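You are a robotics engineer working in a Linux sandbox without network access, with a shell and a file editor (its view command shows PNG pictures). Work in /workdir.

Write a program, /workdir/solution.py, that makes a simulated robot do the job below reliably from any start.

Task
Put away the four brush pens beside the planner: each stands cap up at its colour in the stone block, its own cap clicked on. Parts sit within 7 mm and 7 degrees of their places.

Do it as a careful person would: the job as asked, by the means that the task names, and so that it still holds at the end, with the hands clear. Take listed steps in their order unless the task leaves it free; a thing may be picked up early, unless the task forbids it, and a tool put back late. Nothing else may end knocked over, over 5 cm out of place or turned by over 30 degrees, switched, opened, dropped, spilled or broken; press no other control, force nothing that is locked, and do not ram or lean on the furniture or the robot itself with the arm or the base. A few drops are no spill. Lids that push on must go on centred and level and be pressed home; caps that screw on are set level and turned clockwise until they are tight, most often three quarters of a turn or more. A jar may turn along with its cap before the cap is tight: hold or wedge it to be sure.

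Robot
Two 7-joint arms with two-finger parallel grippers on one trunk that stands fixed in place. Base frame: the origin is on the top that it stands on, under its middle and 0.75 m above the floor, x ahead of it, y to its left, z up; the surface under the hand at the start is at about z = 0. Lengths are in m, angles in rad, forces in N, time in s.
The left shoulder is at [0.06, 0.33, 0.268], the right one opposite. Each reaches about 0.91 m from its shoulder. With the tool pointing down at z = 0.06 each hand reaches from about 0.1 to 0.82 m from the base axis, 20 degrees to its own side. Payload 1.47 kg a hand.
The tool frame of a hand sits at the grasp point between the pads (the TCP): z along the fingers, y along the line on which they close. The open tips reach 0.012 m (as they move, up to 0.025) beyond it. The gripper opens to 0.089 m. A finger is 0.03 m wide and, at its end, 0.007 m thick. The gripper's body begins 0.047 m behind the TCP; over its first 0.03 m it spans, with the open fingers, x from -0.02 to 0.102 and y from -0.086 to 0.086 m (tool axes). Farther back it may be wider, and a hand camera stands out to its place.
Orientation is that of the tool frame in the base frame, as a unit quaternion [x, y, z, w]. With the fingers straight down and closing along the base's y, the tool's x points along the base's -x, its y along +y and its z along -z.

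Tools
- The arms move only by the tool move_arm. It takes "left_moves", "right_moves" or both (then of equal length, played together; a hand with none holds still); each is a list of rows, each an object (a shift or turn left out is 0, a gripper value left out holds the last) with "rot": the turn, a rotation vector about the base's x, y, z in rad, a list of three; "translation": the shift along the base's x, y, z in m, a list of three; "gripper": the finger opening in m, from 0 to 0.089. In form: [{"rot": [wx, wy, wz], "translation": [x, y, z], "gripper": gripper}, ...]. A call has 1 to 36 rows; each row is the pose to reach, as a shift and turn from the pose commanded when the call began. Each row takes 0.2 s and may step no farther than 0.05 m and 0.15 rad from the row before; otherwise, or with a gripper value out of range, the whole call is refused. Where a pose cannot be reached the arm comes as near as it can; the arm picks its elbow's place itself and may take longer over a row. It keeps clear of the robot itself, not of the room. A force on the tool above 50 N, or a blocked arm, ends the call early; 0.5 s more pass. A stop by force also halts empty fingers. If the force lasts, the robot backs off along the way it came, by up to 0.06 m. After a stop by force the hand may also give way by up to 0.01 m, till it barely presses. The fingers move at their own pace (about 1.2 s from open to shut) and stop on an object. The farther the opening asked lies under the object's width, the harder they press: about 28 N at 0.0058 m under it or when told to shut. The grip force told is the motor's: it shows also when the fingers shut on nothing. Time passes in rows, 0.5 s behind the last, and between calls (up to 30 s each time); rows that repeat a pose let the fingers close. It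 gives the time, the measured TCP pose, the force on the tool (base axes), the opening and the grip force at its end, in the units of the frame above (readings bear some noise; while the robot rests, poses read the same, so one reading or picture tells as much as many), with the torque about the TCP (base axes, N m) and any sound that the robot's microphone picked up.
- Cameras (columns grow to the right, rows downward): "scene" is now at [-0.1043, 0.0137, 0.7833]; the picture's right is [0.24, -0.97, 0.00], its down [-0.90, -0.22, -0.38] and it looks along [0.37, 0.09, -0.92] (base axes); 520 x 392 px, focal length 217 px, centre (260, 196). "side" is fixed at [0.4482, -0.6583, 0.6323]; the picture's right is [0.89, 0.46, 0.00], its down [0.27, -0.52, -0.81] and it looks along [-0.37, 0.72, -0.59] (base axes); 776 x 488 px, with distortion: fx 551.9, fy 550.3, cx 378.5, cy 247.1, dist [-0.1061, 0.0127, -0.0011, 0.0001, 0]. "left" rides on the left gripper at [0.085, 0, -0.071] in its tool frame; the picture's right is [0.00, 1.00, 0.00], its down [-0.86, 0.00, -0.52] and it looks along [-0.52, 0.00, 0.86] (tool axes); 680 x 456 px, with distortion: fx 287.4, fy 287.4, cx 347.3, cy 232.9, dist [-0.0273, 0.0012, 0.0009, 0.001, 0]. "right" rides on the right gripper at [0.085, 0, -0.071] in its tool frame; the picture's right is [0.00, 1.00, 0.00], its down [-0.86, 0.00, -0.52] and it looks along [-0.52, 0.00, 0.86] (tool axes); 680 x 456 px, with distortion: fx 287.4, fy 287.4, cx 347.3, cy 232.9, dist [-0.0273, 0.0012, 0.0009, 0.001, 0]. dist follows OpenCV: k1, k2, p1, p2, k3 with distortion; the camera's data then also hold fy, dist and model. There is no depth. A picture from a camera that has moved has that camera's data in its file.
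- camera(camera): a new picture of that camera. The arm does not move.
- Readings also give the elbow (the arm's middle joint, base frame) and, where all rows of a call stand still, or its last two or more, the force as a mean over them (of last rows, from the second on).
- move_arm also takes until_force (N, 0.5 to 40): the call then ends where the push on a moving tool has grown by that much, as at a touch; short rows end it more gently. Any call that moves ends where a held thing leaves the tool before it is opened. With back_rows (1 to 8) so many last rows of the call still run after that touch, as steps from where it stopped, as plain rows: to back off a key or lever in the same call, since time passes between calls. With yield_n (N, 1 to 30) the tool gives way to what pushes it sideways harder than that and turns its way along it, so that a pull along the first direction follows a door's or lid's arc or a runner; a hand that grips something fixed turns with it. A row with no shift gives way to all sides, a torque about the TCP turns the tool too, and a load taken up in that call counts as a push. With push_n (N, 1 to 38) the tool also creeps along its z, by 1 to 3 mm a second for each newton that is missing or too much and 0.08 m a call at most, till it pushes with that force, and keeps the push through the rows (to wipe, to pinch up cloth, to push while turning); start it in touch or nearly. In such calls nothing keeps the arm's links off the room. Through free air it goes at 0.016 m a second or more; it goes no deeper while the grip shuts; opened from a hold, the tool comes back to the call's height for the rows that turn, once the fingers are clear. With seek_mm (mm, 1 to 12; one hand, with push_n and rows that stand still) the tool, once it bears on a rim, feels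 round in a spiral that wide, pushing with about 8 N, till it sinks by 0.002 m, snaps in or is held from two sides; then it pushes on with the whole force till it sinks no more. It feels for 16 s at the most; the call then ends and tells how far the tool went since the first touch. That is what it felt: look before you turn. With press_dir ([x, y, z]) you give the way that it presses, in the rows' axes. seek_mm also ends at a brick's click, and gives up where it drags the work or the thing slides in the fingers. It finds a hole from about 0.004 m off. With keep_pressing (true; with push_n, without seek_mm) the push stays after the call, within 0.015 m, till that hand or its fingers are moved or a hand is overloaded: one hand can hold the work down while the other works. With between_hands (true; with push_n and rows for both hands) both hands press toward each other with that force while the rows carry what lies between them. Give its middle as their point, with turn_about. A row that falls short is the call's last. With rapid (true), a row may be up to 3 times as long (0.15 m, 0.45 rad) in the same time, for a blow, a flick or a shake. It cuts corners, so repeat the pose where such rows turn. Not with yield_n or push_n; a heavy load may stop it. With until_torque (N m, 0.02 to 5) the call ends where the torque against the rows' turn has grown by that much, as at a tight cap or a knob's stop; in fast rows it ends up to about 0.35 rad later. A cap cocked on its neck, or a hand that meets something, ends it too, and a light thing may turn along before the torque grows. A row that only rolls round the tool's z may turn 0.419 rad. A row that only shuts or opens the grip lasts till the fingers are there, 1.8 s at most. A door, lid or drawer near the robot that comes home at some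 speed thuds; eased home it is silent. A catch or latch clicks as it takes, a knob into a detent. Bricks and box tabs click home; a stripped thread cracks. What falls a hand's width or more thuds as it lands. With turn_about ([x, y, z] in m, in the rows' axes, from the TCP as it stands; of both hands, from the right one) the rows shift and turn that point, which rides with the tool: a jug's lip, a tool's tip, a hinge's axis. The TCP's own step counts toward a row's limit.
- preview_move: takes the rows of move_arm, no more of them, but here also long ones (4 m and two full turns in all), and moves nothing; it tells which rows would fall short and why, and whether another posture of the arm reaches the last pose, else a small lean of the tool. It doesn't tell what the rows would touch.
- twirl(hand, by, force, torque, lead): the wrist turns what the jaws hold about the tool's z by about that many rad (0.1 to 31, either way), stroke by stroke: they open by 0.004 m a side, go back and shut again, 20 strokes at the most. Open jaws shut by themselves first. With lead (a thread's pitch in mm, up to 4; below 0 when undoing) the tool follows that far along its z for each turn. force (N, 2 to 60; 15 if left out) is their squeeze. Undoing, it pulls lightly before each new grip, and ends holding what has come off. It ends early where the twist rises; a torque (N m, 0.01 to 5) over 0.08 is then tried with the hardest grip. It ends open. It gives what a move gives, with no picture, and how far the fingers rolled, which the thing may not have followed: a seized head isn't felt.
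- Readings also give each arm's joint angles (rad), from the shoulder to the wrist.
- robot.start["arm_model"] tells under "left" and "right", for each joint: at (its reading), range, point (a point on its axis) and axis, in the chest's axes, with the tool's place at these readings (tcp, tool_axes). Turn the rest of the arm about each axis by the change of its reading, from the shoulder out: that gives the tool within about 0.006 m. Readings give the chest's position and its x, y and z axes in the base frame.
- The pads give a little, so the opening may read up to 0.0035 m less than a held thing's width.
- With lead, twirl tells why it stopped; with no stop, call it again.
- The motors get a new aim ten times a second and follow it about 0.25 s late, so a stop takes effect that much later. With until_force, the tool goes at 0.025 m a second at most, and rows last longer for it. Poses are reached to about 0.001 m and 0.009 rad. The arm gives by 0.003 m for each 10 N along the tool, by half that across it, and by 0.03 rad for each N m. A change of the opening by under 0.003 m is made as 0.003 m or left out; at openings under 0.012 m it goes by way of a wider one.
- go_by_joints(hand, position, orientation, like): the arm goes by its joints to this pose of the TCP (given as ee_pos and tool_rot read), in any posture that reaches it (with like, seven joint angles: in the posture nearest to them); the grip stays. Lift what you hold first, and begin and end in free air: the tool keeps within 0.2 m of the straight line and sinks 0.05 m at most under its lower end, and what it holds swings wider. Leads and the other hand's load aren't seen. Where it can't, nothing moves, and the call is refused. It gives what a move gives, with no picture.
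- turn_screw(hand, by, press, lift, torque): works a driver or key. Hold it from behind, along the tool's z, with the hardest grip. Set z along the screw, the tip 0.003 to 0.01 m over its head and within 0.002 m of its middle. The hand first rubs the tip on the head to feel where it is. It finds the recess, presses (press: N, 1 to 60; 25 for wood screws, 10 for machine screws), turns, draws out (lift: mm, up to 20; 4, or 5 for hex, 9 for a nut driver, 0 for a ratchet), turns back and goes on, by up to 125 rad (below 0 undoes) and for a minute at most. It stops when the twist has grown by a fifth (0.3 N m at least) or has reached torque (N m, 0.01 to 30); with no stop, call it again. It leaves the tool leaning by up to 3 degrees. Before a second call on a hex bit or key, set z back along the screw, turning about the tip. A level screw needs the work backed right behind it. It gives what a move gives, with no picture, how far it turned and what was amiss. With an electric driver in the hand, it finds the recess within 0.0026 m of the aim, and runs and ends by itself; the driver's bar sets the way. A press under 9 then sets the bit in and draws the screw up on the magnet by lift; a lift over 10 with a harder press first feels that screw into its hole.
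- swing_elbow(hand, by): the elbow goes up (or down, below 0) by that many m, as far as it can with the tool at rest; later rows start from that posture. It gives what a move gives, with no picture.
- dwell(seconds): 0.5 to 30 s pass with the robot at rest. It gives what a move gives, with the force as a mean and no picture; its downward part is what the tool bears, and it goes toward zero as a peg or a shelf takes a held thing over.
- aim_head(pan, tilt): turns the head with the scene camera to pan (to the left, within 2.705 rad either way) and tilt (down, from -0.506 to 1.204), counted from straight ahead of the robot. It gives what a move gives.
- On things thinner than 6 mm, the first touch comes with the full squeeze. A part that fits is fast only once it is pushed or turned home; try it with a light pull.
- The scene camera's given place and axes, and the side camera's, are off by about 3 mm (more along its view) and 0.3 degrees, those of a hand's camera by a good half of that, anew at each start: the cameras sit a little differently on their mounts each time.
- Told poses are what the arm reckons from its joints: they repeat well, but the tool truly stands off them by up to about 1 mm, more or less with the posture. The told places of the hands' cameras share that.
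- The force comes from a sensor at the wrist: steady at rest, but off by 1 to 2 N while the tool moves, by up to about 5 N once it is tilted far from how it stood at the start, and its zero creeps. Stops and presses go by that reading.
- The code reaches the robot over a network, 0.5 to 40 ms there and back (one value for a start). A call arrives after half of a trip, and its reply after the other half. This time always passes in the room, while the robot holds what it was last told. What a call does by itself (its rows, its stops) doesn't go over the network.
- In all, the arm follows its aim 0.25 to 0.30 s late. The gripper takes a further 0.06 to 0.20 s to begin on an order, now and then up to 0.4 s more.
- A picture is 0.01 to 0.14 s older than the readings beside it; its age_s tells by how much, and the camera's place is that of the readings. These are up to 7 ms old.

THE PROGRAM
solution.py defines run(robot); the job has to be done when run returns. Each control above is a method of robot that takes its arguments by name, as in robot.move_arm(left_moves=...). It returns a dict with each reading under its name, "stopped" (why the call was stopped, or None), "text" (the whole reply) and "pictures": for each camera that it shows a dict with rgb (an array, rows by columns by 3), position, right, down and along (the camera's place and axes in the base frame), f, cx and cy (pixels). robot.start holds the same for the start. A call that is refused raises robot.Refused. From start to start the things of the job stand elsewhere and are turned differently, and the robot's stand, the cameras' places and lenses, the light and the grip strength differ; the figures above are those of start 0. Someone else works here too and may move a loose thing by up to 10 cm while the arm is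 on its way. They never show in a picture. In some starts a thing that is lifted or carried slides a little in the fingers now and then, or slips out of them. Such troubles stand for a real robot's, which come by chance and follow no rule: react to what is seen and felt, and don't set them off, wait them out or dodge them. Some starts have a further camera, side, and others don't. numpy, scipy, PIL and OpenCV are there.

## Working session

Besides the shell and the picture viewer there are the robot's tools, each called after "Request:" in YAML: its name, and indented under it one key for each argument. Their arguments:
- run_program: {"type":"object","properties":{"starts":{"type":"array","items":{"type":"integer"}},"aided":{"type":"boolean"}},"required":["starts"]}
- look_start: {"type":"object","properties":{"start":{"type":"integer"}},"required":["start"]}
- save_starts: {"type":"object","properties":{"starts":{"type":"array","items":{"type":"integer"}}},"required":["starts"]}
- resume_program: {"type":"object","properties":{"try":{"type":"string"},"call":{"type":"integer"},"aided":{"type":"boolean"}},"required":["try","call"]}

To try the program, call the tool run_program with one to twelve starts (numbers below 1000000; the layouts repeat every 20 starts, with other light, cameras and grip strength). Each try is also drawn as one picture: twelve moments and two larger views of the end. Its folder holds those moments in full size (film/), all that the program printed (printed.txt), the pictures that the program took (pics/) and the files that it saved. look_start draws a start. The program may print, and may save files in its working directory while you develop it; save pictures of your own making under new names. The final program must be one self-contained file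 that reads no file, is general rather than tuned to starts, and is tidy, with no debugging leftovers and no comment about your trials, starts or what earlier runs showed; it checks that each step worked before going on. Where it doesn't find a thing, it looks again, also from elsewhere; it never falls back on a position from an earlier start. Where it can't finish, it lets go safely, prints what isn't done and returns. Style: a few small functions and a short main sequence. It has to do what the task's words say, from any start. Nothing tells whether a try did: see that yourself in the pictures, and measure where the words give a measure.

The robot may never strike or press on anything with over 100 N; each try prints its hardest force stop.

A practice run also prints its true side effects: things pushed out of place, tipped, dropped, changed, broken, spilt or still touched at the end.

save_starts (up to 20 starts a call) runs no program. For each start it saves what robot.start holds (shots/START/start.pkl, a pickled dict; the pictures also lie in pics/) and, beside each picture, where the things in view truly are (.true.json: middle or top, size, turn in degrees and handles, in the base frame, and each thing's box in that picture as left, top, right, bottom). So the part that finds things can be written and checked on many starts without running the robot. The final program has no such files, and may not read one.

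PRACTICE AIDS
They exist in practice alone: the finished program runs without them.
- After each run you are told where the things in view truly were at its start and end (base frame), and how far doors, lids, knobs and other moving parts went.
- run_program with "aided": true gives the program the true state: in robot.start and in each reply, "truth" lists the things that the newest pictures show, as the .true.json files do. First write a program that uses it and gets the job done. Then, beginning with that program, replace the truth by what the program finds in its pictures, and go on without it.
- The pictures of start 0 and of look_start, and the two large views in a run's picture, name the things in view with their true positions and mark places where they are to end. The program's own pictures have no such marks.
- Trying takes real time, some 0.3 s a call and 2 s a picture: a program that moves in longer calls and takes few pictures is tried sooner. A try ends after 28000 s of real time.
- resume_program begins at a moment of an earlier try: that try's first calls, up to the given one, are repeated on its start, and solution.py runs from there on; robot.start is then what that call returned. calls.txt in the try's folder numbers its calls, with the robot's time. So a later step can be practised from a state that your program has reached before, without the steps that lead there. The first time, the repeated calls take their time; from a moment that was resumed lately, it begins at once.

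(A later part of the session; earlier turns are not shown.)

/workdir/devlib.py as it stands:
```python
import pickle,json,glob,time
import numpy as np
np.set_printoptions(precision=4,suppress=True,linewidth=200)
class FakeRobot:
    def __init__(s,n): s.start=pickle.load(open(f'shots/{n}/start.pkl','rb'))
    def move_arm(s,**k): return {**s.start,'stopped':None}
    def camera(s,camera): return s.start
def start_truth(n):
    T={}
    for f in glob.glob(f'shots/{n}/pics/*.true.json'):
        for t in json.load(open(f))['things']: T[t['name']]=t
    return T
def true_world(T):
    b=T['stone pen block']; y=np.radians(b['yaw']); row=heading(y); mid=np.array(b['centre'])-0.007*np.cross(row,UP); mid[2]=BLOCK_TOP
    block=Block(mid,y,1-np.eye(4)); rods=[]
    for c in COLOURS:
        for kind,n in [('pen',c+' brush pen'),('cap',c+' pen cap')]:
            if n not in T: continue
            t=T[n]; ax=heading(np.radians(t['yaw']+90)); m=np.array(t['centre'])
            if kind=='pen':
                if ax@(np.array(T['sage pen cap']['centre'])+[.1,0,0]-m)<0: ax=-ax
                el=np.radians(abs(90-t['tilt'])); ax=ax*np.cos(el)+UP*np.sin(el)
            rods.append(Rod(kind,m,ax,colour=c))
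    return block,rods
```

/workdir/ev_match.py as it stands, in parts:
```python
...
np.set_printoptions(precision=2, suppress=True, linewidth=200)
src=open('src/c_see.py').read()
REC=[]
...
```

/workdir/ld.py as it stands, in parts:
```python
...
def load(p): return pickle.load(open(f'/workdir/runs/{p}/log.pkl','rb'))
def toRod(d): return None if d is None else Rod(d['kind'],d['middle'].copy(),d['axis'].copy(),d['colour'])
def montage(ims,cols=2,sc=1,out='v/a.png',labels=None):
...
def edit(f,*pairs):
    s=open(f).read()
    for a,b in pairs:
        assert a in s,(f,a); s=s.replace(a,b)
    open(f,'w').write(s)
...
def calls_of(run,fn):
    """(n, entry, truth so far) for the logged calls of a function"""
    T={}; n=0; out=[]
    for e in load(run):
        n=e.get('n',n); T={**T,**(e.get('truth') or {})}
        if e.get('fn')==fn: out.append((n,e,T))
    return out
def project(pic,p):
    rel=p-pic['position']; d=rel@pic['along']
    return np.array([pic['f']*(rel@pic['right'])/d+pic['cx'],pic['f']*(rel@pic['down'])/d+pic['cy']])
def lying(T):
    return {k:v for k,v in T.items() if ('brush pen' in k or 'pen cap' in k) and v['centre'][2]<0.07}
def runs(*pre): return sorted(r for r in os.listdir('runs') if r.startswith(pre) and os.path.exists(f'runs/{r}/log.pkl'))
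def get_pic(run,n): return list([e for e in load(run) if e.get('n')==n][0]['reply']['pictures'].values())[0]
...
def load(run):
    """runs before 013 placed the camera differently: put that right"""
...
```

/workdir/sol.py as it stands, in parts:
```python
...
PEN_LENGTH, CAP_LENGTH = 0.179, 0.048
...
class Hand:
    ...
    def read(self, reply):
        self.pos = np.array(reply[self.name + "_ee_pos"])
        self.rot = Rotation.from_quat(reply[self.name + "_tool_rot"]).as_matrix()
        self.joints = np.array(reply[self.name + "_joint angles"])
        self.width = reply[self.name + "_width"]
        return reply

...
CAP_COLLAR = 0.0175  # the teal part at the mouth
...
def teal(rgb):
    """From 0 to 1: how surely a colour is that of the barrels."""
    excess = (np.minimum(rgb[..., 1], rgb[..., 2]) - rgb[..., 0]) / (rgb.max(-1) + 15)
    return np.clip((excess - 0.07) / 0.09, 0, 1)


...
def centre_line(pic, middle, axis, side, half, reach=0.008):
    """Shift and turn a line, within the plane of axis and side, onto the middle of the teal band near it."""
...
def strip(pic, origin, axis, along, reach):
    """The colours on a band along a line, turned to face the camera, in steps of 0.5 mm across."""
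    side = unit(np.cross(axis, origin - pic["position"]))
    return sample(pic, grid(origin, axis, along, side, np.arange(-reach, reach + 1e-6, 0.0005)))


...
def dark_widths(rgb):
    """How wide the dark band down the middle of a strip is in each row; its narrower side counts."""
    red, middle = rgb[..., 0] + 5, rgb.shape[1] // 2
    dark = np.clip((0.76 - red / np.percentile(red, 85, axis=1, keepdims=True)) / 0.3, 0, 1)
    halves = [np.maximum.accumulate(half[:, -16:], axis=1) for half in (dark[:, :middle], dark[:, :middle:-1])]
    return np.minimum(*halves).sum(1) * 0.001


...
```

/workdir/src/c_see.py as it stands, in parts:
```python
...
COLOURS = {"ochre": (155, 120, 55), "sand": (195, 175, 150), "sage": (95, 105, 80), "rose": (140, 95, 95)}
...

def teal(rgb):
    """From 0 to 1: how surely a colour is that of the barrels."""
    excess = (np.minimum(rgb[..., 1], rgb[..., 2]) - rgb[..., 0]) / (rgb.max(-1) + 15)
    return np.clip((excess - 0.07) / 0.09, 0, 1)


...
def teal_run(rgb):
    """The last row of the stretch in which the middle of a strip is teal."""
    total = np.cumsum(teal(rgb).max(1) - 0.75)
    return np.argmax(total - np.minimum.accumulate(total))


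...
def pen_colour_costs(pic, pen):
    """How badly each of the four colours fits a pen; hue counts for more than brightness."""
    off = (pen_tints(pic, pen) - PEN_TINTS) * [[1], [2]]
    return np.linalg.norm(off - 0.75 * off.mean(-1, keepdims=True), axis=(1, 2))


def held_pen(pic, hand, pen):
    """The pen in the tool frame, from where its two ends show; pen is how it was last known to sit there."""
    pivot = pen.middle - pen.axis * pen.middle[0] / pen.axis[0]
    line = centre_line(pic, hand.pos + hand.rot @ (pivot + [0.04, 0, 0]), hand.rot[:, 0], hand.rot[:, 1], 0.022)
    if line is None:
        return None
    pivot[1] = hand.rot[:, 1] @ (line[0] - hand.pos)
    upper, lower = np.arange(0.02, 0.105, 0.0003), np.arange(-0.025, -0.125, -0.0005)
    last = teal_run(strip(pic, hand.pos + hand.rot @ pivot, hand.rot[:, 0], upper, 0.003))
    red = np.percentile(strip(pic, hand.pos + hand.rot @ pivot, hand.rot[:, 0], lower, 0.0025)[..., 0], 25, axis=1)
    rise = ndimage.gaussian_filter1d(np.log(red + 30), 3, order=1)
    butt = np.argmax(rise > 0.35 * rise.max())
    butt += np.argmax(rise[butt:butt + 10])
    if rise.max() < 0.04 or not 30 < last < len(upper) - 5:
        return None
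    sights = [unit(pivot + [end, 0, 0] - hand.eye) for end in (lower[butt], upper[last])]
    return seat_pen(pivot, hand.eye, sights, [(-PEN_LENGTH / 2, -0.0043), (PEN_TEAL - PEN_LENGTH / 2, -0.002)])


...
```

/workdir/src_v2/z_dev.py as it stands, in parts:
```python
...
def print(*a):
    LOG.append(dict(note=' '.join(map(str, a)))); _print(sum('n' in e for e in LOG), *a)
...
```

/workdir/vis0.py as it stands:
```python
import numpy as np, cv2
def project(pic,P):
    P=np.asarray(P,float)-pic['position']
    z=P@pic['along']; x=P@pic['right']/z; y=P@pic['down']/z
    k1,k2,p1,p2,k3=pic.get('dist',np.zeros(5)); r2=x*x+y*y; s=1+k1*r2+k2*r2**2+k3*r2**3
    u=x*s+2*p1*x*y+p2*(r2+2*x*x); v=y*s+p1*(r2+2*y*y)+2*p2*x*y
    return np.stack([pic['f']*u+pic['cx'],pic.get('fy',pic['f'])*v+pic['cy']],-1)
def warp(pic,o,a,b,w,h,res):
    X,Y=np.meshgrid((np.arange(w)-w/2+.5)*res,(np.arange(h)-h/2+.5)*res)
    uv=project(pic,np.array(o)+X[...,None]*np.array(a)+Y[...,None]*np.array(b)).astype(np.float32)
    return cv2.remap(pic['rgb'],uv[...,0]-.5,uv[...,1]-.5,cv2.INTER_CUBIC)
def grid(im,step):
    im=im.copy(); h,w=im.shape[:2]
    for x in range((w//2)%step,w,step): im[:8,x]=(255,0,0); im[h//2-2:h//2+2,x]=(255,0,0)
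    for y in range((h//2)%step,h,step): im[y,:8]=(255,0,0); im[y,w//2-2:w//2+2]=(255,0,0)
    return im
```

```bash
cd /workdir
python3 show.py 018_start52 145 156 | cut -c1-200; cat > t.py <<'E'
exec(open('ld.py').read())
np.set_printoptions(precision=3, suppress=True, linewidth=200)
L=load('018_start52'); n=0; last=None
for e in L:
    n=e.get('n',n)
    t=(e.get('truth') or {}).get('sand pen cap')
    if t and n>=146 and (last is None or np.linalg.norm(np.array(t['centre'])-last)>0.01): last=np.array(t['centre']); print(n,e['call'],last,t.get('tilt'))
ims=[]
for n,e,T in calls_of('018_start43','held_pen'):
    print(n,e['result'] is None,end='; ')
    if e['result'] is None: ims.append(e['args'][0])
montage(ims[:2],2,1)
E
python3 t.py
```

```text
145 mo l ['pick'] 245.3 -235.3 44.9 w 26.8 F 0.1 -0.2 0.7   [sac tool 5.5 -0.6 38.9 tilt 91]
146 mo l ['pick'] 246.1 -235.2 25.7 w 26.8 F 0.6 0.1 0.7 STOP 16 (left hand): the force on the tool changed  [sac tool 4.9 -0.3 19.7 tilt 91]
147 mo l ['pick'] 246.1 -235.2 25.7 w 26.8 F 0.3 0.0 0.5   [sac tool 4.9 -0.3 19.7 tilt 91]
148 mo l ['pick'] 246.0 -235.1 26.6 w 13.3 F 0.4 0.0 0.4   [sac tool 4.9 -1.2 20.6 tilt 91]
   in_tool 3.6 -0.2 20.9 | 1.000 0.003 0.002
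149 mo l ['pick'] 245.8 -234.6 109.5 w 13.3 F 0.4 -0.5 0.1   [sac tool 5.2 -0.7 20.5 tilt 90]
150 mo l ['pick'] 299.5 -141.8 280.4 w 0.0 F 0.0 -0.3 0.7 STOP 7 (left hand): the held thing left the tool;   heard: thud, thud
NOTE Trying again: the left hand fell short: stopped in row 7 (left hand): the held thing left the tool; the commanded pose is now the measured one.
151 mo l ['recover'] 299.4 -141.9 280.1 w 88.4 F 0.0 -0.2 0.7  
152 go l ['travel'] 340.6 30.3 337.4 w 88.4 F 1.0 -0.5 -0.3  
153 pic l ['overlook']
   block err -0.6 -1.1 0.0
   rods [('pen', '275 321'), ('pen', '368 -118'), ('cap', '198 188'), ('cap', '207 268'), ('cap', '587 -105')]
154 go l ['travel'] 275.4 727.4 224.9 w 88.4 F 0.5 -0.3 0.2  
155 go r ['travel'] 459.9 -180.2 336.9 w 88.8 F 0.0 0.0 -0.1  
156 pic r ['overlook']
   block err -0.0 3.0 0.0
   rods [('pen', '368 -115'), ('cap', '196 193'), ('cap', '204 274'), ('cap', '587 -97')]
146 move_arm [ 0.251 -0.235  0.006] 91
149 move_arm [ 0.251 -0.234  0.089] 90
150 move_arm [ 0.492 -0.104  0.022] 65
151 move_arm [ 0.586 -0.1    0.006] 91
103 False; 105 False; 155 False; 157 False; 218 True; 254 True; 300 False; 302 False; 364 True; 400 True; 435 True; 470 True; 
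```

View /workdir/v/a.png

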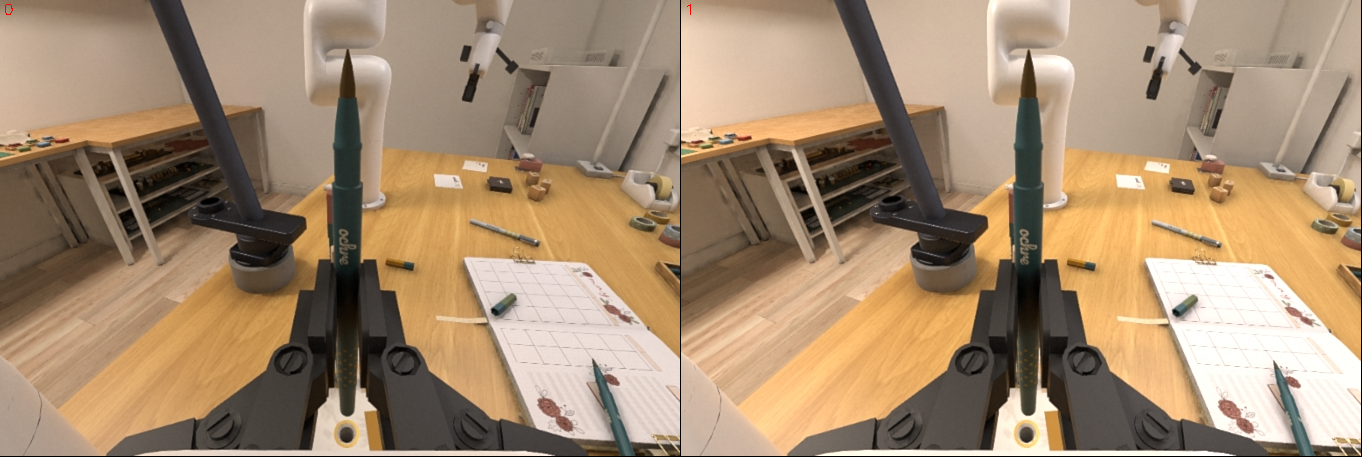

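```bash
cd /workdir; cat > t.py <<'E'
exec(open('ld.py').read())
np.set_printoptions(precision=3, suppress=True, linewidth=200)
n,e,T=[c for c in calls_of('018_start43','held_pen') if c[1]['result'] is None][0]
pic,h,pen=e['args']; pen=toRod(pen)
pivot = pen.middle - pen.axis * pen.middle[0] / pen.axis[0]
print(centre_line(pic, h['pos'] + h['rot'] @ (pivot + [0.04, 0, 0]), h['rot'][:, 0], h['rot'][:, 1], 0.022))
s=strip(pic,h['pos']+h['rot']@pivot,h['rot'][:,0],np.arange(0.02,0.1,0.008),0.003)
print(s[:,6].round(),teal(s).max(1))
montage([get_pic('018_start52',153),get_pic('018_start52',156)],2,1)
E
python3 t.py
```

```text
None
[[ 65.  66.  57.]
 [ 49.  49.  41.]
 [ 33.  42.  39.]
 [ 38.  46.  43.]
 [ 37.  47.  43.]
 [ 36.  45.  42.]
 [ 37.  46.  42.]
 [ 51.  36.  16.]
 [ 53.  37.  18.]
 [145. 124. 103.]] [1.    0.645 0.702 0.617 0.555 0.891 1.    0.    0.    0.   ]
```

View /workdir/v/a.png

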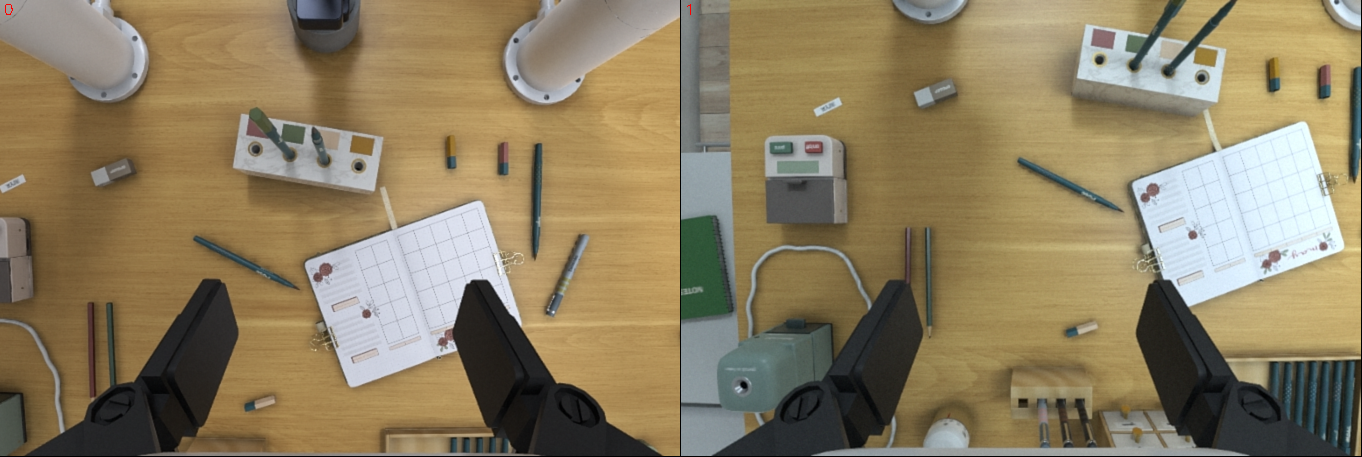

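```bash
cd /workdir; cat > t.py <<'E'
exec(open('ld.py').read())
np.set_printoptions(precision=2, suppress=True, linewidth=200)
L=load('018_start52'); n=0; ims=[];lab=[]
P=np.array([0.622,-0.53,0.05])
for e in L:
    n=e.get('n',n)
    if 'reply' in e and n>150:
        t=e['reply'].get('text','')
        if 'heard' in t and 'snap' not in t: print(n,e['call'],e['hand'],e['stack'][-3:],t[t.index('heard'):][:40])
        if e['call']=='camera':
            pic=list(e['reply']['pictures'].values())[0]; u,v=project(pic,P)
            if (P-pic['position'])@pic['along']>0 and 20<u<660 and 20<v<440 and 'overlook' in e['stack']:
                im=np.pad(pic['rgb'],((90,90),(90,90),(0,0)))[int(v):int(v)+180,int(u):int(u)+180]; ims.append(im); lab.append(n)
montage(ims[:14],7,1,labels=lab)
E
python3 t.py; ls runs/018_start52/film | head -20
```

```text
00_0s.png
01_38s.png
02_77s.png
03_117s.png
04_171s.png
05_246s.png
06_353s.png
07_487s.png
08_683s.png
09_802s.png
10_942s.png
11_1084s.png
```

View /workdir/v/a.png

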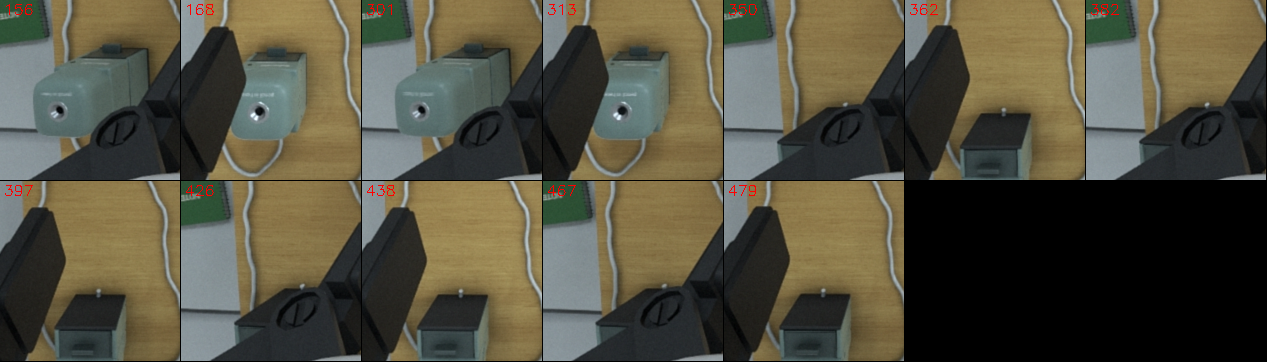

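```bash
cd /workdir; python3 show.py 018_start52 313 330 | cut -c1-170 | grep -v in_tool
```

```text
313 pic r ['overlook']
   block err -0.5 -1.1 0.0
   rods [('cap', '583 -519'), ('cap', '587 -97')]
314 go r ['travel'] 502.0 -309.0 279.8 w 88.4 F -0.2 0.0 0.5  
315 mo r ['inspect'] 525.6 -511.3 111.1 w 88.4 F -0.1 0.1 0.3  
316 pic r ['inspect']
317 mo r ['inspect'] 597.0 -516.8 115.7 w 88.8 F -1.1 0.2 7.2  
318 pic r ['inspect']
   rods []
   rods [('cap', '615 -552')]
319 mo r ['recover'] 597.3 -516.7 116.0 w 89.2 F -0.7 0.4 6.8  
320 mo r ['recover'] 594.5 -516.1 156.7 w 88.4 F -0.3 0.3 0.3  
321 mo r ['recover'] 593.9 -516.0 300.6 w 88.4 F -0.2 0.1 0.4  
322 go r ['travel'] 275.9 -727.3 224.8 w 88.4 F -0.1 0.2 0.6  
323 go l ['travel'] 491.2 419.9 337.2 w 88.4 F 1.1 -0.5 0.0  
324 pic l ['overlook']
   block err -2.0 -1.1 0.0
   rods []
325 go l ['travel'] 275.2 728.1 225.1 w 88.4 F 0.4 -0.1 0.7  
326 go r ['travel'] 260.0 -99.8 336.9 w 88.4 F -0.2 -0.2 0.2  
327 pic r ['overlook']
   block err 0.1 1.7 0.0
   rods [('cap', '217 91'), ('cap', '234 134'), ('cap', '340 -571'), ('cap', '411 369')]
328 go r ['travel'] 356.0 -343.0 280.1 w 88.4 F -0.1 0.1 0.8  
329 mo r ['inspect'] 362.8 -518.1 113.3 w 88.4 F 0.0 0.5 0.7  
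330 pic r ['inspect']
```

```bash
cd /workdir
cat > t.py <<'E'
exec(open('ld.py').read())
np.set_printoptions(precision=1, suppress=True, linewidth=200)
C=[]
for r in runs('013','014','016','017','018'):
    for n,e,T in calls_of(r,'find_rods'):
        pic=e['args'][0]; far=e['args'][2]>0.5
        caps=[np.array(v['centre']) for k,v in lying(T).items() if 'cap' in k]
        for d in e['result']:
            if d['kind']!='cap': continue
            rod=toRod(d); dist=min([np.linalg.norm(project(pic,rod.middle)-project(pic,p))*np.linalg.norm(p-pic['position'])/287 for p in caps],default=1)
            collar=rod.middle+(CAP_LENGTH-CAP_COLLAR)/2*rod.axis
            s=strip(pic,collar,rod.axis,np.arange(-0.045,0.022,0.001),0.016)
            C.append((r,n,far,dist<0.012,rod.middle,s))
pickle.dump(C,open('caps.pkl','wb'))
for far in (True,False):
    for good in (True,False):
        w=np.array([dark_widths(c[5][41:50]).mean()*1e3 for c in C if c[2]==far and c[3]==good])
        print(far,good,len(w),np.percentile(w,[0,1,5,50,95,99,100]))
F=[c for c in C if not c[3] and (c[4][0]>0.5 or abs(c[4][1])>0.4)]
print(len(F),sorted((round(c[4][0]*100),round(c[4][1]*100),round(dark_widths(c[5][41:50]).mean()*1e3)) for c in F))
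# held pen: lateral offset found
print(np.percentile([e['result']['middle'][1]*1e3 for r in runs('016','017','018') for n,e,T in calls_of(r,'held_pen') if e['result']],[0,5,50,95,100]))
E
python3 t.py
```

```text
True True 443 [ 7.9  8.3  9.2 10.7 12.5 12.7 12.9]
True False 71 [ 0.   1.1  4.3 10.8 14.4 15.2 15.4]
False True 1560 [ 7.2  7.8  9.1 11.6 13.1 13.9 14.9]
False False 16 [ 0.   1.3  6.4 11.6 15.2 15.8 15.9]
12 [(34, -57, 2), (34, -57, 4), (34, -57, 6), (34, -57, 6), (34, -57, 8), (58, -52, 13), (58, -52, 13), (62, -55, 0), (63, 24, 7), (63, 31, 5), (63, 31, 9), (63, 31, 9)]
[-1.2 -0.7  0.1  0.9  1.2]
```

```bash
cd /workdir; cat > t.py <<'E'
exec(open('ld.py').read())
C=pickle.load(open('caps.pkl','rb'))
F=[c for c in C if not c[3]]; seen=set(); ims=[];lab=[]
for c in F:
    k=(c[0],round(c[4][0]*30),round(c[4][1]*30))
    if k in seen: continue
    seen.add(k); ims.append(c[5]); lab.append(f'{c[4][0]*100:.0f},{c[4][1]*100:.0f}')
print(len(ims))
ims=[cv2.resize(i,(65,134)) for i in ims]
montage(ims[-60:],20,1,labels=lab[-60:])
E
python3 t.py
```

```text
40
```

View /workdir/v/a.png

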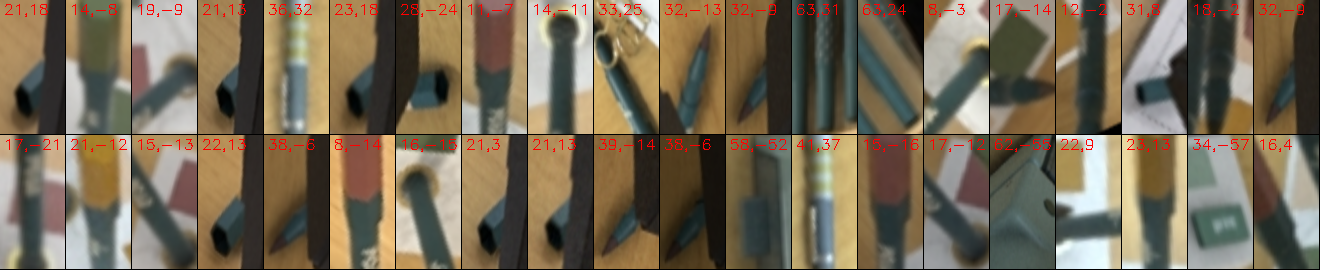

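```bash
cd /workdir; cp src/c_see.py c_old.py; python3 - <<'E'
exec(open('ld.py').read())
edit('src/c_see.py',('''def teal(rgb):
    """From 0 to 1: how surely a colour is that of the barrels."""
    excess = (np.minimum(rgb[..., 1], rgb[..., 2]) - rgb[..., 0]) / (rgb.max(-1) + 15)
    return np.clip((excess - 0.07) / 0.09, 0, 1)
''','''def coolness(rgb):
    return (np.minimum(rgb[..., 1], rgb[..., 2]) - rgb[..., 0]) / (rgb.max(-1) + 15)


def teal(rgb):
    """From 0 to 1: how surely a colour, lit from above, is that of the barrels."""
    return np.clip((coolness(rgb) - 0.07) / 0.09, 0, 1)
'''),('''    """The last row of the stretch in which the middle of a strip is teal."""
    total = np.cumsum(teal(rgb).max(1) - 0.75)
    return np.argmax(total - np.minimum.accumulate(total))
''','''    """The row at which the barrel, with which a strip begins, gives way to the brush."""
    rows = coolness(rgb).max(1)
    level = np.median(rows[:len(rows) // 3])
    return np.argmax(np.cumsum(np.clip(rows - level + 0.1, -0.1, 0.03)))
'''),('''    line = centre_line(pic, hand.pos + hand.rot @ (pivot + [0.04, 0, 0]), hand.rot[:, 0], hand.rot[:, 1], 0.022)
    if line is None:
        return None
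    pivot[1] = hand.rot[:, 1] @ (line[0] - hand.pos)
    upper, lower = np.arange(0.02, 0.105, 0.0003),''','''    upper, lower = np.arange(0.035, 0.105, 0.0003),'''),
('hand.rot[:, 0], upper, 0.003))','hand.rot[:, 0], upper, 0.0015))'))
E
cat > ev_held.py <<'E'
exec(open('ld.py').read())
np.set_printoptions(precision=2, suppress=True, linewidth=200)
class H: pass
R=[]
for r in runs(*sys.argv[1:]):
    for n,e,T in calls_of(r,'held_pen'):
        pic,hd,pen=e['args']; h=H(); h.pos,h.rot=hd['pos'],hd['rot']; h.eye=(pic['position']-h.pos)@h.rot
        pen=toRod(pen); pen.middle[1]=0; new=held_pen(pic,h,pen); old=toRod(e['result'])
        c=min((np.array(v['centre']) for k,v in T.items() if 'brush' in k),key=lambda c:np.linalg.norm(c-h.pos)); c=(c-h.pos)@h.rot
        if new is None: print(r,n,'none'); continue
        f=lambda p: [*(p.middle-c)*1e3,np.degrees(p.axis[2])] if p else [np.nan]*4
        R.append(f(new)+f(old))
        if old and (abs(R[-1][0]-R[-1][4])>1 or abs(R[-1][3]-R[-1][7])>0.7) or not old: print(r,n,np.array(R[-1]))
R=np.array(R); print(len(R)); print(np.nanmean(R,0)); print(np.nanstd(R,0)); print(np.nanmax(np.abs(R),0))
E
python3 ev_held.py 016 017 018
cat > t.py <<'E'
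exec(open('ld.py').read())
bad=0;m=[]
for r in runs('016','017','018'):
    for n,e,T in calls_of(r,'pen_colour_costs'):
        pic,pen=e['args']; pen=toRod(pen); c=pen_colour_costs(pic,pen)
        d,k=min((np.linalg.norm(np.array(T[x+' brush pen']['centre'])-pen.middle),i) for i,x in enumerate(COLOURS) if x+' brush pen' in T)
        if d<0.02: m.append([np.delete(x,k).min()-x[k] for x in (c,e['result'])])
m=np.array(m); print(len(m),(m<0).sum(0),np.percentile(m,[0,2,10,50],axis=0).T.round(3))
E
python3 t.py
```

```text
018_start43 218 [ 0.24  0.16 -0.17 -0.02   nan   nan   nan   nan]
018_start43 254 [ 0.57 -0.2  -0.07 -0.31   nan   nan   nan   nan]
018_start43 364 [-0.03  0.1  -0.34 -0.22   nan   nan   nan   nan]
018_start43 400 [-0.24 -0.24  0.63 -0.25   nan   nan   nan   nan]
018_start43 435 [-0.26 -0.34  0.02 -0.6    nan   nan   nan   nan]
018_start43 470 [ 0.1  -0.4   0.32 -0.42   nan   nan   nan   nan]
256
[ 0.38 -0.01 -0.18 -0.62  0.5   0.1  -0.19 -0.59]
[0.55 0.38 0.64 1.93 0.56 0.63 0.64 1.95]
[ 1.94  1.15  3.37 12.72  2.21  1.72  3.37 12.67]
562 [0 0] [[0.013 0.085 0.13  0.168]
 [0.013 0.085 0.132 0.169]]
```

```bash
cd /workdir && wc -l src/*.py && cat build.sh && cat src/a_head.py src/d_paths.py
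```

```text
   57 src/a_head.py
  157 src/b_arm.py
  382 src/c_see.py
   82 src/d_paths.py
  334 src/e_job.py
   56 src/z_dev.py
 1068 total
#!/bin/bash
cd /workdir
cat src/a_head.py src/b_arm.py src/c_see.py src/d_paths.py src/e_job.py > sol.py
cp sol.py solution.py
if [ "$1" = dev ]; then cat src/z_dev.py >> solution.py; fi
python3 -m py_compile solution.py && wc -l solution.py
"""Stand the four brush pens in the stone block, each at its colour, and click their caps on."""
import itertools
from dataclasses import dataclass

import cv2
import numpy as np
from numpy.lib.stride_tricks import sliding_window_view
from scipy import ndimage
from scipy.optimize import least_squares, linear_sum_assignment
from scipy.spatial.transform import Rotation

UP = np.array([0.0, 0.0, 1.0])
CHANCE = np.random.default_rng(0)  # so that a second attempt differs from the first

# The things, in m.
BLOCK_TOP, HOLE_FLOOR = 0.056, 0.012
HOLE_ROW = 0.045 * (np.arange(4) - 1.5)
PEN_LENGTH, CAP_LENGTH = 0.179, 0.048
HALF_LENGTH = {"pen": PEN_LENGTH / 2, "cap": CAP_LENGTH / 2}
CAP_CORNERS = 0.0132  # the six-sided cap's width, gripped as it lies
CAPPED_TOP = 0.201
DESK_DEPTH = 0.63  # the stores at the back of the desk are left alone

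# The hand, in its tool frame.
CAMERA = np.array([0.085, 0.0, -0.071])
GAZE = np.array([-0.52, 0.0, 0.854])
GRIP_DEPTH = 0.02  # of a rod's axis, taken with the fingers' ends down on the desk
WIDE = 0.089
FINGER_EDGES = 0.001 * np.array([  # round an open finger's outline as the camera sees it; y counts from the pad
    [[15.2, 7.3, -3], [15.2, 7.3, 9]], [[14.2, 6, 11.3], [14.2, 2, 11.3]],
    [[11, 0.6, 11.7], [-11, 0.6, 11.7]], [[-14.9, 0.2, 6], [-14.9, 0.2, -20]]])


class Trouble(Exception):
    """A step did not work out and has to be tried again."""


def unit(v):
    return v / np.linalg.norm(v, axis=-1, keepdims=True)


def heading(angle):
    return np.array([np.cos(angle), np.sin(angle), 0.0])


def frame(x, z):
    """Axes (as columns) with x as given and z as near to the given one as may be."""
    x = unit(np.asarray(x, float))
    y = unit(np.cross(z, x))
    return np.column_stack([x, y, np.cross(x, y)])


def pitched(rot, pitch, roll=0.0):
    """Tool axes turned about their y (fingers toward the camera's side), after a roll about their x."""
    return rot @ Rotation.from_euler("XY", [roll, pitch]).as_matrix()


# ---------------------------------------------------------------- paths

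FIXED_POSTS = [[0, 0, 0.055, 0, 0.14], [-0.03, 0, 0.035, 0, 0.9], [1.58, 0, 1.0, 0, 0.16]]  # x, y, radius, bottom, top
HOVER, DEPTH = 0.035, 0.03  # of a pen's butt: over its hole, and in it when it is let go
ENTRY = 0.05  # of a cap over its seat, clear of the brush
CLEAR = 0.27  # a hand above this height is clear of all the things
OPEN_AIR = np.array([0.38, 0.0, 0.28])
ASIDES = np.array([(-0.04, 0.04), (0.07, 0.0), (-0.07, 0.0)])  # pairs of places from which a rod may be measured


@dataclass
class Grip:
    lean: float
    roll: float
    opening: float
    merit: float


GRIPS = [Grip(0, 0, 0.027, 1.0), Grip(-0.2, 0, 0.027, 0.4), Grip(0.2, 0, 0.027, 0.4)]
GRIPS += [Grip(lean, roll, 0.022, 0.15) for lean in (0, -0.2, 0.2) for roll in (-0.13, 0.13)]


def posts_of(block):
    centre = block.middle + 0.007 * block.side
    posts = [[*(centre + s * block.row)[:2], 0.036, 0, BLOCK_TOP] for s in np.linspace(-0.06, 0.06, 5)]
    return posts + [[*(centre + s * block.row + t * block.side)[:2], 0.012, 0, BLOCK_TOP]
                    for s in (-0.083, 0.083) for t in (-0.026, 0.026)]


def facing(block, rot, aside):
    """The tool's place at which its camera sees the block's swatches past the fingers and what they hold."""
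    target = block.middle + (0.085 * (block.side @ rot[:, 1]) + aside) * rot[:, 1]
    return target - rot @ (CAMERA + 0.33 * unit(GAZE + [0.12, 0, 0.07]))


def grasp_pose(rod, grip):
    """Tool place and axes that take a rod by the fingers' ends, just above what it lies on."""
    rot = pitched(frame(rod.axis, -UP), grip.lean, grip.roll)
    shift = 0.0 if rod.kind == "pen" else -0.004
    raised = 0.0007 + 0.015 * abs(grip.lean) + (grip.opening / 2 + 0.008) * abs(grip.roll)
    return rod.middle + shift * rod.axis - (GRIP_DEPTH + raised) * rot[:, 2], rot


def grasp_path(rod, grip, asides):
    """Entry, on the way, the two looks, above, halfway down, grasp."""
    pos, rot = grasp_pose(rod, grip)
    look = pos + 0.085 * UP + (0.025 if rod.kind == "pen" else 0) * rot[:, 0]
    entry = look + [0.4, 0.4, 1.0] * (OPEN_AIR - look)
    high = [entry, (entry + look) / 2, *(look + aside * rot[:, 1] for aside in asides), pos + 0.085 * UP]
    return [(at, rot, WIDE) for at in high] + [(at, rot, grip.opening) for at in (pos + 0.04 * UP, pos)]


def upright_pose(held, angle, end):
    """Tool place and axes, facing this way, at which a held pen has its butt, or a cap its mouth, down at end."""
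    way, length = (1, PEN_LENGTH) if held.kind == "pen" else (-1, CAP_LENGTH)
    rot = frame(way * UP, heading(angle)) @ frame(held.axis, UP).T
    return end + length / 2 * UP - rot @ held.middle, rot


def pen_path(block, held, angle, aside):
    """Look at the block, on the way, ready, the two steps of drawing back, above the hole, in the hole."""
    above, rot = upright_pose(held, angle, block.holes[held.colour] + HOVER * UP)
    inside, tilted = above - (HOVER + DEPTH) * UP, pitched(frame(UP, heading(angle)), -np.pi / 4)
    look, ready = facing(block, tilted, aside), above + 0.04 * UP - 0.02 * heading(angle)
    return [(look, tilted, 0.01), ((look + ready) / 2, pitched(rot, -np.pi / 8), 0.01), (ready, rot, 0.02),
            (inside + 0.06 * UP - 0.045 * heading(angle), rot, 0.02), (inside - 0.025 * heading(angle), rot, 0.02),
            (above, rot, 0.02), (inside, rot, 0.02)]


def cap_path(block, held, angle, aside):
    """Look at the block, on the way, the two looks at the pen, above the tip, pressed home."""
    home, rot = upright_pose(held, angle, np.array([*block.holes[held.colour][:2], CAPPED_TOP - CAP_LENGTH]))
    tilted = frame(-heading(angle), -UP)
    look, ready = facing(block, tilted, aside), home + 0.045 * UP - 0.04 * heading(angle)
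    return [(look, tilted, 0.013), ((look + ready) / 2, pitched(rot, np.pi / 4), 0.013),
            (ready - 0.03 * rot[:, 1], rot, 0.013), (ready + 0.03 * rot[:, 1], rot, 0.013),
            (home + ENTRY * UP, rot, 0.022), (home, rot, 0.022)]


DELIVERY = {"pen": pen_path, "cap": cap_path}
```

```bash
cd /workdir && cat src/b_arm.py
```

```text
# ---------------------------------------------------------------- the arms

def upright_shoulder(joints):
    """The same postures, with the shoulder turned half round in those whose upper arm is twisted over."""
    twin = joints * [1, -1, 1, 1, 1, 1, 1] - np.sign(joints) * [np.pi, 0, np.pi, 0, 0, 0, 0]
    return np.where(np.abs(joints[:, 2:3]) > np.pi / 2, twin, joints)


class Hand:
    """One arm: its readings, its moves and a kinematic model to choose postures with."""

    def __init__(self, robot, name):
        self.robot, self.name = robot, name
        model, chest = robot.start["arm_model"][name], np.array(robot.start["chest position"])
        self.zero = np.array(model["at"])
        self.low, self.high = np.array(model["range"]).T
        self.pivots, self.axes = np.array(model["point"]) + chest, unit(np.array(model["axis"]))
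        self.tcp = np.array(model["tcp"]) + chest
        self.tool = Rotation.from_matrix(np.transpose(model["tool_axes"])).as_matrix()
        self.base = self.pivots[0] * [1, 1, 0]
        self.read(robot.start)
        self.eye = CAMERA
        self.move(grip=WIDE)
        self.eye = CAMERA + mount_error(self.picture(), self)

    def read(self, reply):
        self.pos = np.array(reply[self.name + "_ee_pos"])
        self.rot = Rotation.from_quat(reply[self.name + "_tool_rot"]).as_matrix()
        self.joints = np.array(reply[self.name + "_joint angles"])
        self.width = reply[self.name + "_width"]
        return reply

    def holds(self):
        return 0.0085 < self.width < 0.016

    def keep_hold(self):
        if not self.holds():
            raise Trouble(f"the {self.name} hand is empty")

    def picture(self):
        pic = self.robot.camera(camera=self.name)["pictures"][self.name]
        return {**pic, "position": self.pos + self.rot @ self.eye}

    def move(self, pos=None, rot=None, grip=None, step=0.04, **options):
        """Go along a straight line and settle; returns the reply of the last call made."""
        shift = np.zeros(3) if pos is None else pos - self.pos
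        turn = np.zeros(3) if rot is None else Rotation.from_matrix(rot @ self.rot.T).as_rotvec()
        count = max(1, int(np.ceil(max(np.linalg.norm(shift) / step, np.linalg.norm(turn) / 0.13))))
        for first in range(0, count, 35):
            rows = [{"translation": (shift * i / count).tolist(), "rot": (turn * i / count).tolist()}
                    for i in range(1, min(35, count - first) + 1)]
            if grip is not None:
                rows[0]["gripper"] = grip
            reply = self.read(self.robot.move_arm(**{self.name + "_moves": rows + rows[-1:]}, **options))
            if reply["stopped"]:
                break
        return reply

    def go(self, pos, rot=None, grip=None):
        """A straight move through free air that has to arrive."""
        reply = self.move(pos, rot, grip)
        if reply["stopped"] or np.linalg.norm(self.pos - pos) > 0.008:
            raise Trouble(f"the {self.name} hand fell short: {reply['stopped']}")

    def forward(self, joints):
        """Tool place, tool axes, pivots and joint axes for each row of joint angles."""
        rot, shift = np.tile(np.eye(3), (len(joints), 1, 1)), np.zeros((len(joints), 3))
        pivots, axes = [], []
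        for pivot, axis, angle in zip(self.pivots, self.axes, (joints - self.zero).T):
            pivots.append(rot @ pivot + shift)
            axes.append(rot @ axis)
            rot = Rotation.from_rotvec(axes[-1] * angle[:, None]).as_matrix() @ rot
            shift = pivots[-1] - rot @ pivot
        return rot @ self.tcp + shift, rot @ self.tool, np.stack(pivots, 1), np.stack(axes, 1)

    def inverse(self, pos, rot, joints, rounds):
        """Damped least squares from each row of joint angles; also tells which rows arrived."""
        for _ in range(rounds):
            at, turned, pivots, axes = self.forward(joints)
            error = np.hstack([pos - at, 0.3 * Rotation.from_matrix(rot @ turned.transpose(0, 2, 1)).as_rotvec()])
            jac = np.concatenate([np.cross(axes, at[:, None] - pivots), 0.3 * axes], 2)
            step = (jac @ np.linalg.solve(jac.transpose(0, 2, 1) @ jac + 4e-4 * np.eye(6), error[..., None]))[..., 0]
            step /= np.maximum(1, np.abs(step).max(1, keepdims=True) / 0.4)
            joints = np.clip(joints + step, self.low, self.high)
        return joints, np.linalg.norm(error, axis=1) < 0.002

    def clearance(self, joints, posts, opening, held=0.0):
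        """The least gap between the arm, as a string of balls, and the upright posts, for each row of angles."""
        at, rot, pivots, _ = self.forward(joints)
        y = opening / 2
        half = np.array([[0.009, y + 0.003, 0.018, 0.006], [-0.009, y + 0.003, 0.018, 0.006],
                         [0, y + 0.005, 0.003, 0.0095], [0, y + 0.01, -0.022, 0.009], [0, y + 0.022, -0.038, 0.009],
                         [0, 0.65 * y + 0.046, -0.05, 0.011], [0, 0.024, -0.075, 0.03], [held, 0, 0.018, 0.004]])
        tool = np.vstack([half, half * [-1, -1, 1, 1],
                          [[0.087, 0, -0.075, 0.028], [0, 0, -0.12, 0.05], [0, 0, -0.17, 0.045], [0, 0, -0.235, 0.05]]])
        shoulder, elbow, wrist, flange = pivots[:, 1], pivots[:, 3], pivots[:, 4], pivots[:, 6]
        arm = np.stack([0.3 * shoulder + 0.7 * elbow, elbow, (2 * elbow + wrist) / 3, (elbow + 2 * wrist) / 3,
                        wrist, (wrist + flange) / 2], 1)
        balls = np.concatenate([at[:, None] + tool[:, :3] @ rot.transpose(0, 2, 1), arm], 1)
        radii = np.concatenate([tool[:, 3], [0.07, 0.08, 0.06, 0.055, 0.055, 0.045]])
        beside = np.linalg.norm(balls[:, :, None, :2] - posts[:, :2], axis=-1) - posts[:, 2]
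        beyond = np.maximum(posts[:, 3] - balls[..., 2:], balls[..., 2:] - posts[:, 4])
        gaps = np.hypot(np.maximum(beside, 0), np.maximum(beyond, 0)).min(-1)
        return (np.minimum(gaps, np.where(radii > 0.02, balls[..., 2], 1)) - radii).min(1)

    def plan(self, paths, posts, held=0.0):
        """Rate paths, each a list of (place, axes, opening). Gives the best rating (above 0 is feasible),
        that path's index, and the joint angles in which to begin it."""
        tries = 16
        places, rots, openings = (np.repeat([[pose[k] for pose in path] for path in paths], tries, 0) for k in range(3))
        joints = CHANCE.uniform([-0.7, -0.5, -0.9, 1.2, -1.2, 0.7, -2.8], [0.7, 0.8, 0.9, 2.8, 1.2, 2.0, 2.8],
                                (len(places), 7))
        wrists = places[:, -1] - 0.24 * rots[:, -1, :, 2] - self.base
        joints[:, 0] += self.axes[0, 2] * np.arctan2(wrists[:, 1], wrists[:, 0])
        rating, slouch = np.ones(len(joints)), 0
        for k in reversed(range(places.shape[1])):
            joints, arrived = self.inverse(places[:, k], rots[:, k], joints, 40 if k == places.shape[1] - 1 else 12)
            joints = upright_shoulder(joints)
            slouch = np.maximum(slouch, np.abs(joints[:, 2]) + np.abs(joints[:, 4]) / 2)
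            spare = np.minimum(np.minimum(joints - self.low, self.high - joints).min(1), joints[:, 5] - 0.05)
            gap = self.clearance(joints, posts, openings[0, k], held)
            rating = np.minimum.reduce([rating, np.where(arrived, 1, -1), (spare - 0.03) / 0.3, (gap - 0.003) / 0.04])
        rating = np.where(rating > 0, rating / (1 + 0.3 * slouch), rating)
        return rating.max(), rating.argmax() // tries, joints[rating.argmax()]

    def travel(self, goal, posts, held=0.0):
        """Swing by the joints into a posture, in stages or higher up if that way is clearer or the other is refused."""
        def gap(start, end):
            line = np.linspace(start, end, 12)[1:-1]
            lowest = self.forward(line)[0][:, 2].min()
            return min(self.clearance(line, posts, self.width, held).min(), lowest - 0.15, 0.04)

        for stage in range(7):
            between = self.joints + np.array([[0.5], [0.25]]) * (goal - self.joints)
            pos, rot, _, _ = self.forward(between)
            vias = np.vstack([between, *(self.inverse(pos + lift * UP, rot, between, 12)[0] for lift in (0.08, 0.16))])
            gaps = np.array([[gap(self.joints, via), gap(via, goal)] for via in vias])
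            least = gaps.min(1)
            if least[0] >= max(least.max() - 0.01 * stage, 0.005) and self.swing(goal):
                return
            if not any(self.swing(vias[k]) for k in np.argsort(-least, kind="stable") if gaps[k, 0] >= 0.005):
                break
        raise Trouble(f"no clear way for the {self.name} arm")

    def swing(self, goal):
        """One move by the joints; tells whether the robot took it on."""
        pos, rot, _, _ = self.forward(goal[None])
        try:
            reply = self.read(self.robot.go_by_joints(
                hand=self.name, position=pos[0].tolist(), like=goal.tolist(),
                orientation=Rotation.from_matrix(rot[0]).as_quat().tolist()))
        except self.robot.Refused:
            return False
        if reply["stopped"]:
            raise Trouble(f"the {self.name} arm was stopped: {reply['stopped']}")
        return True
```

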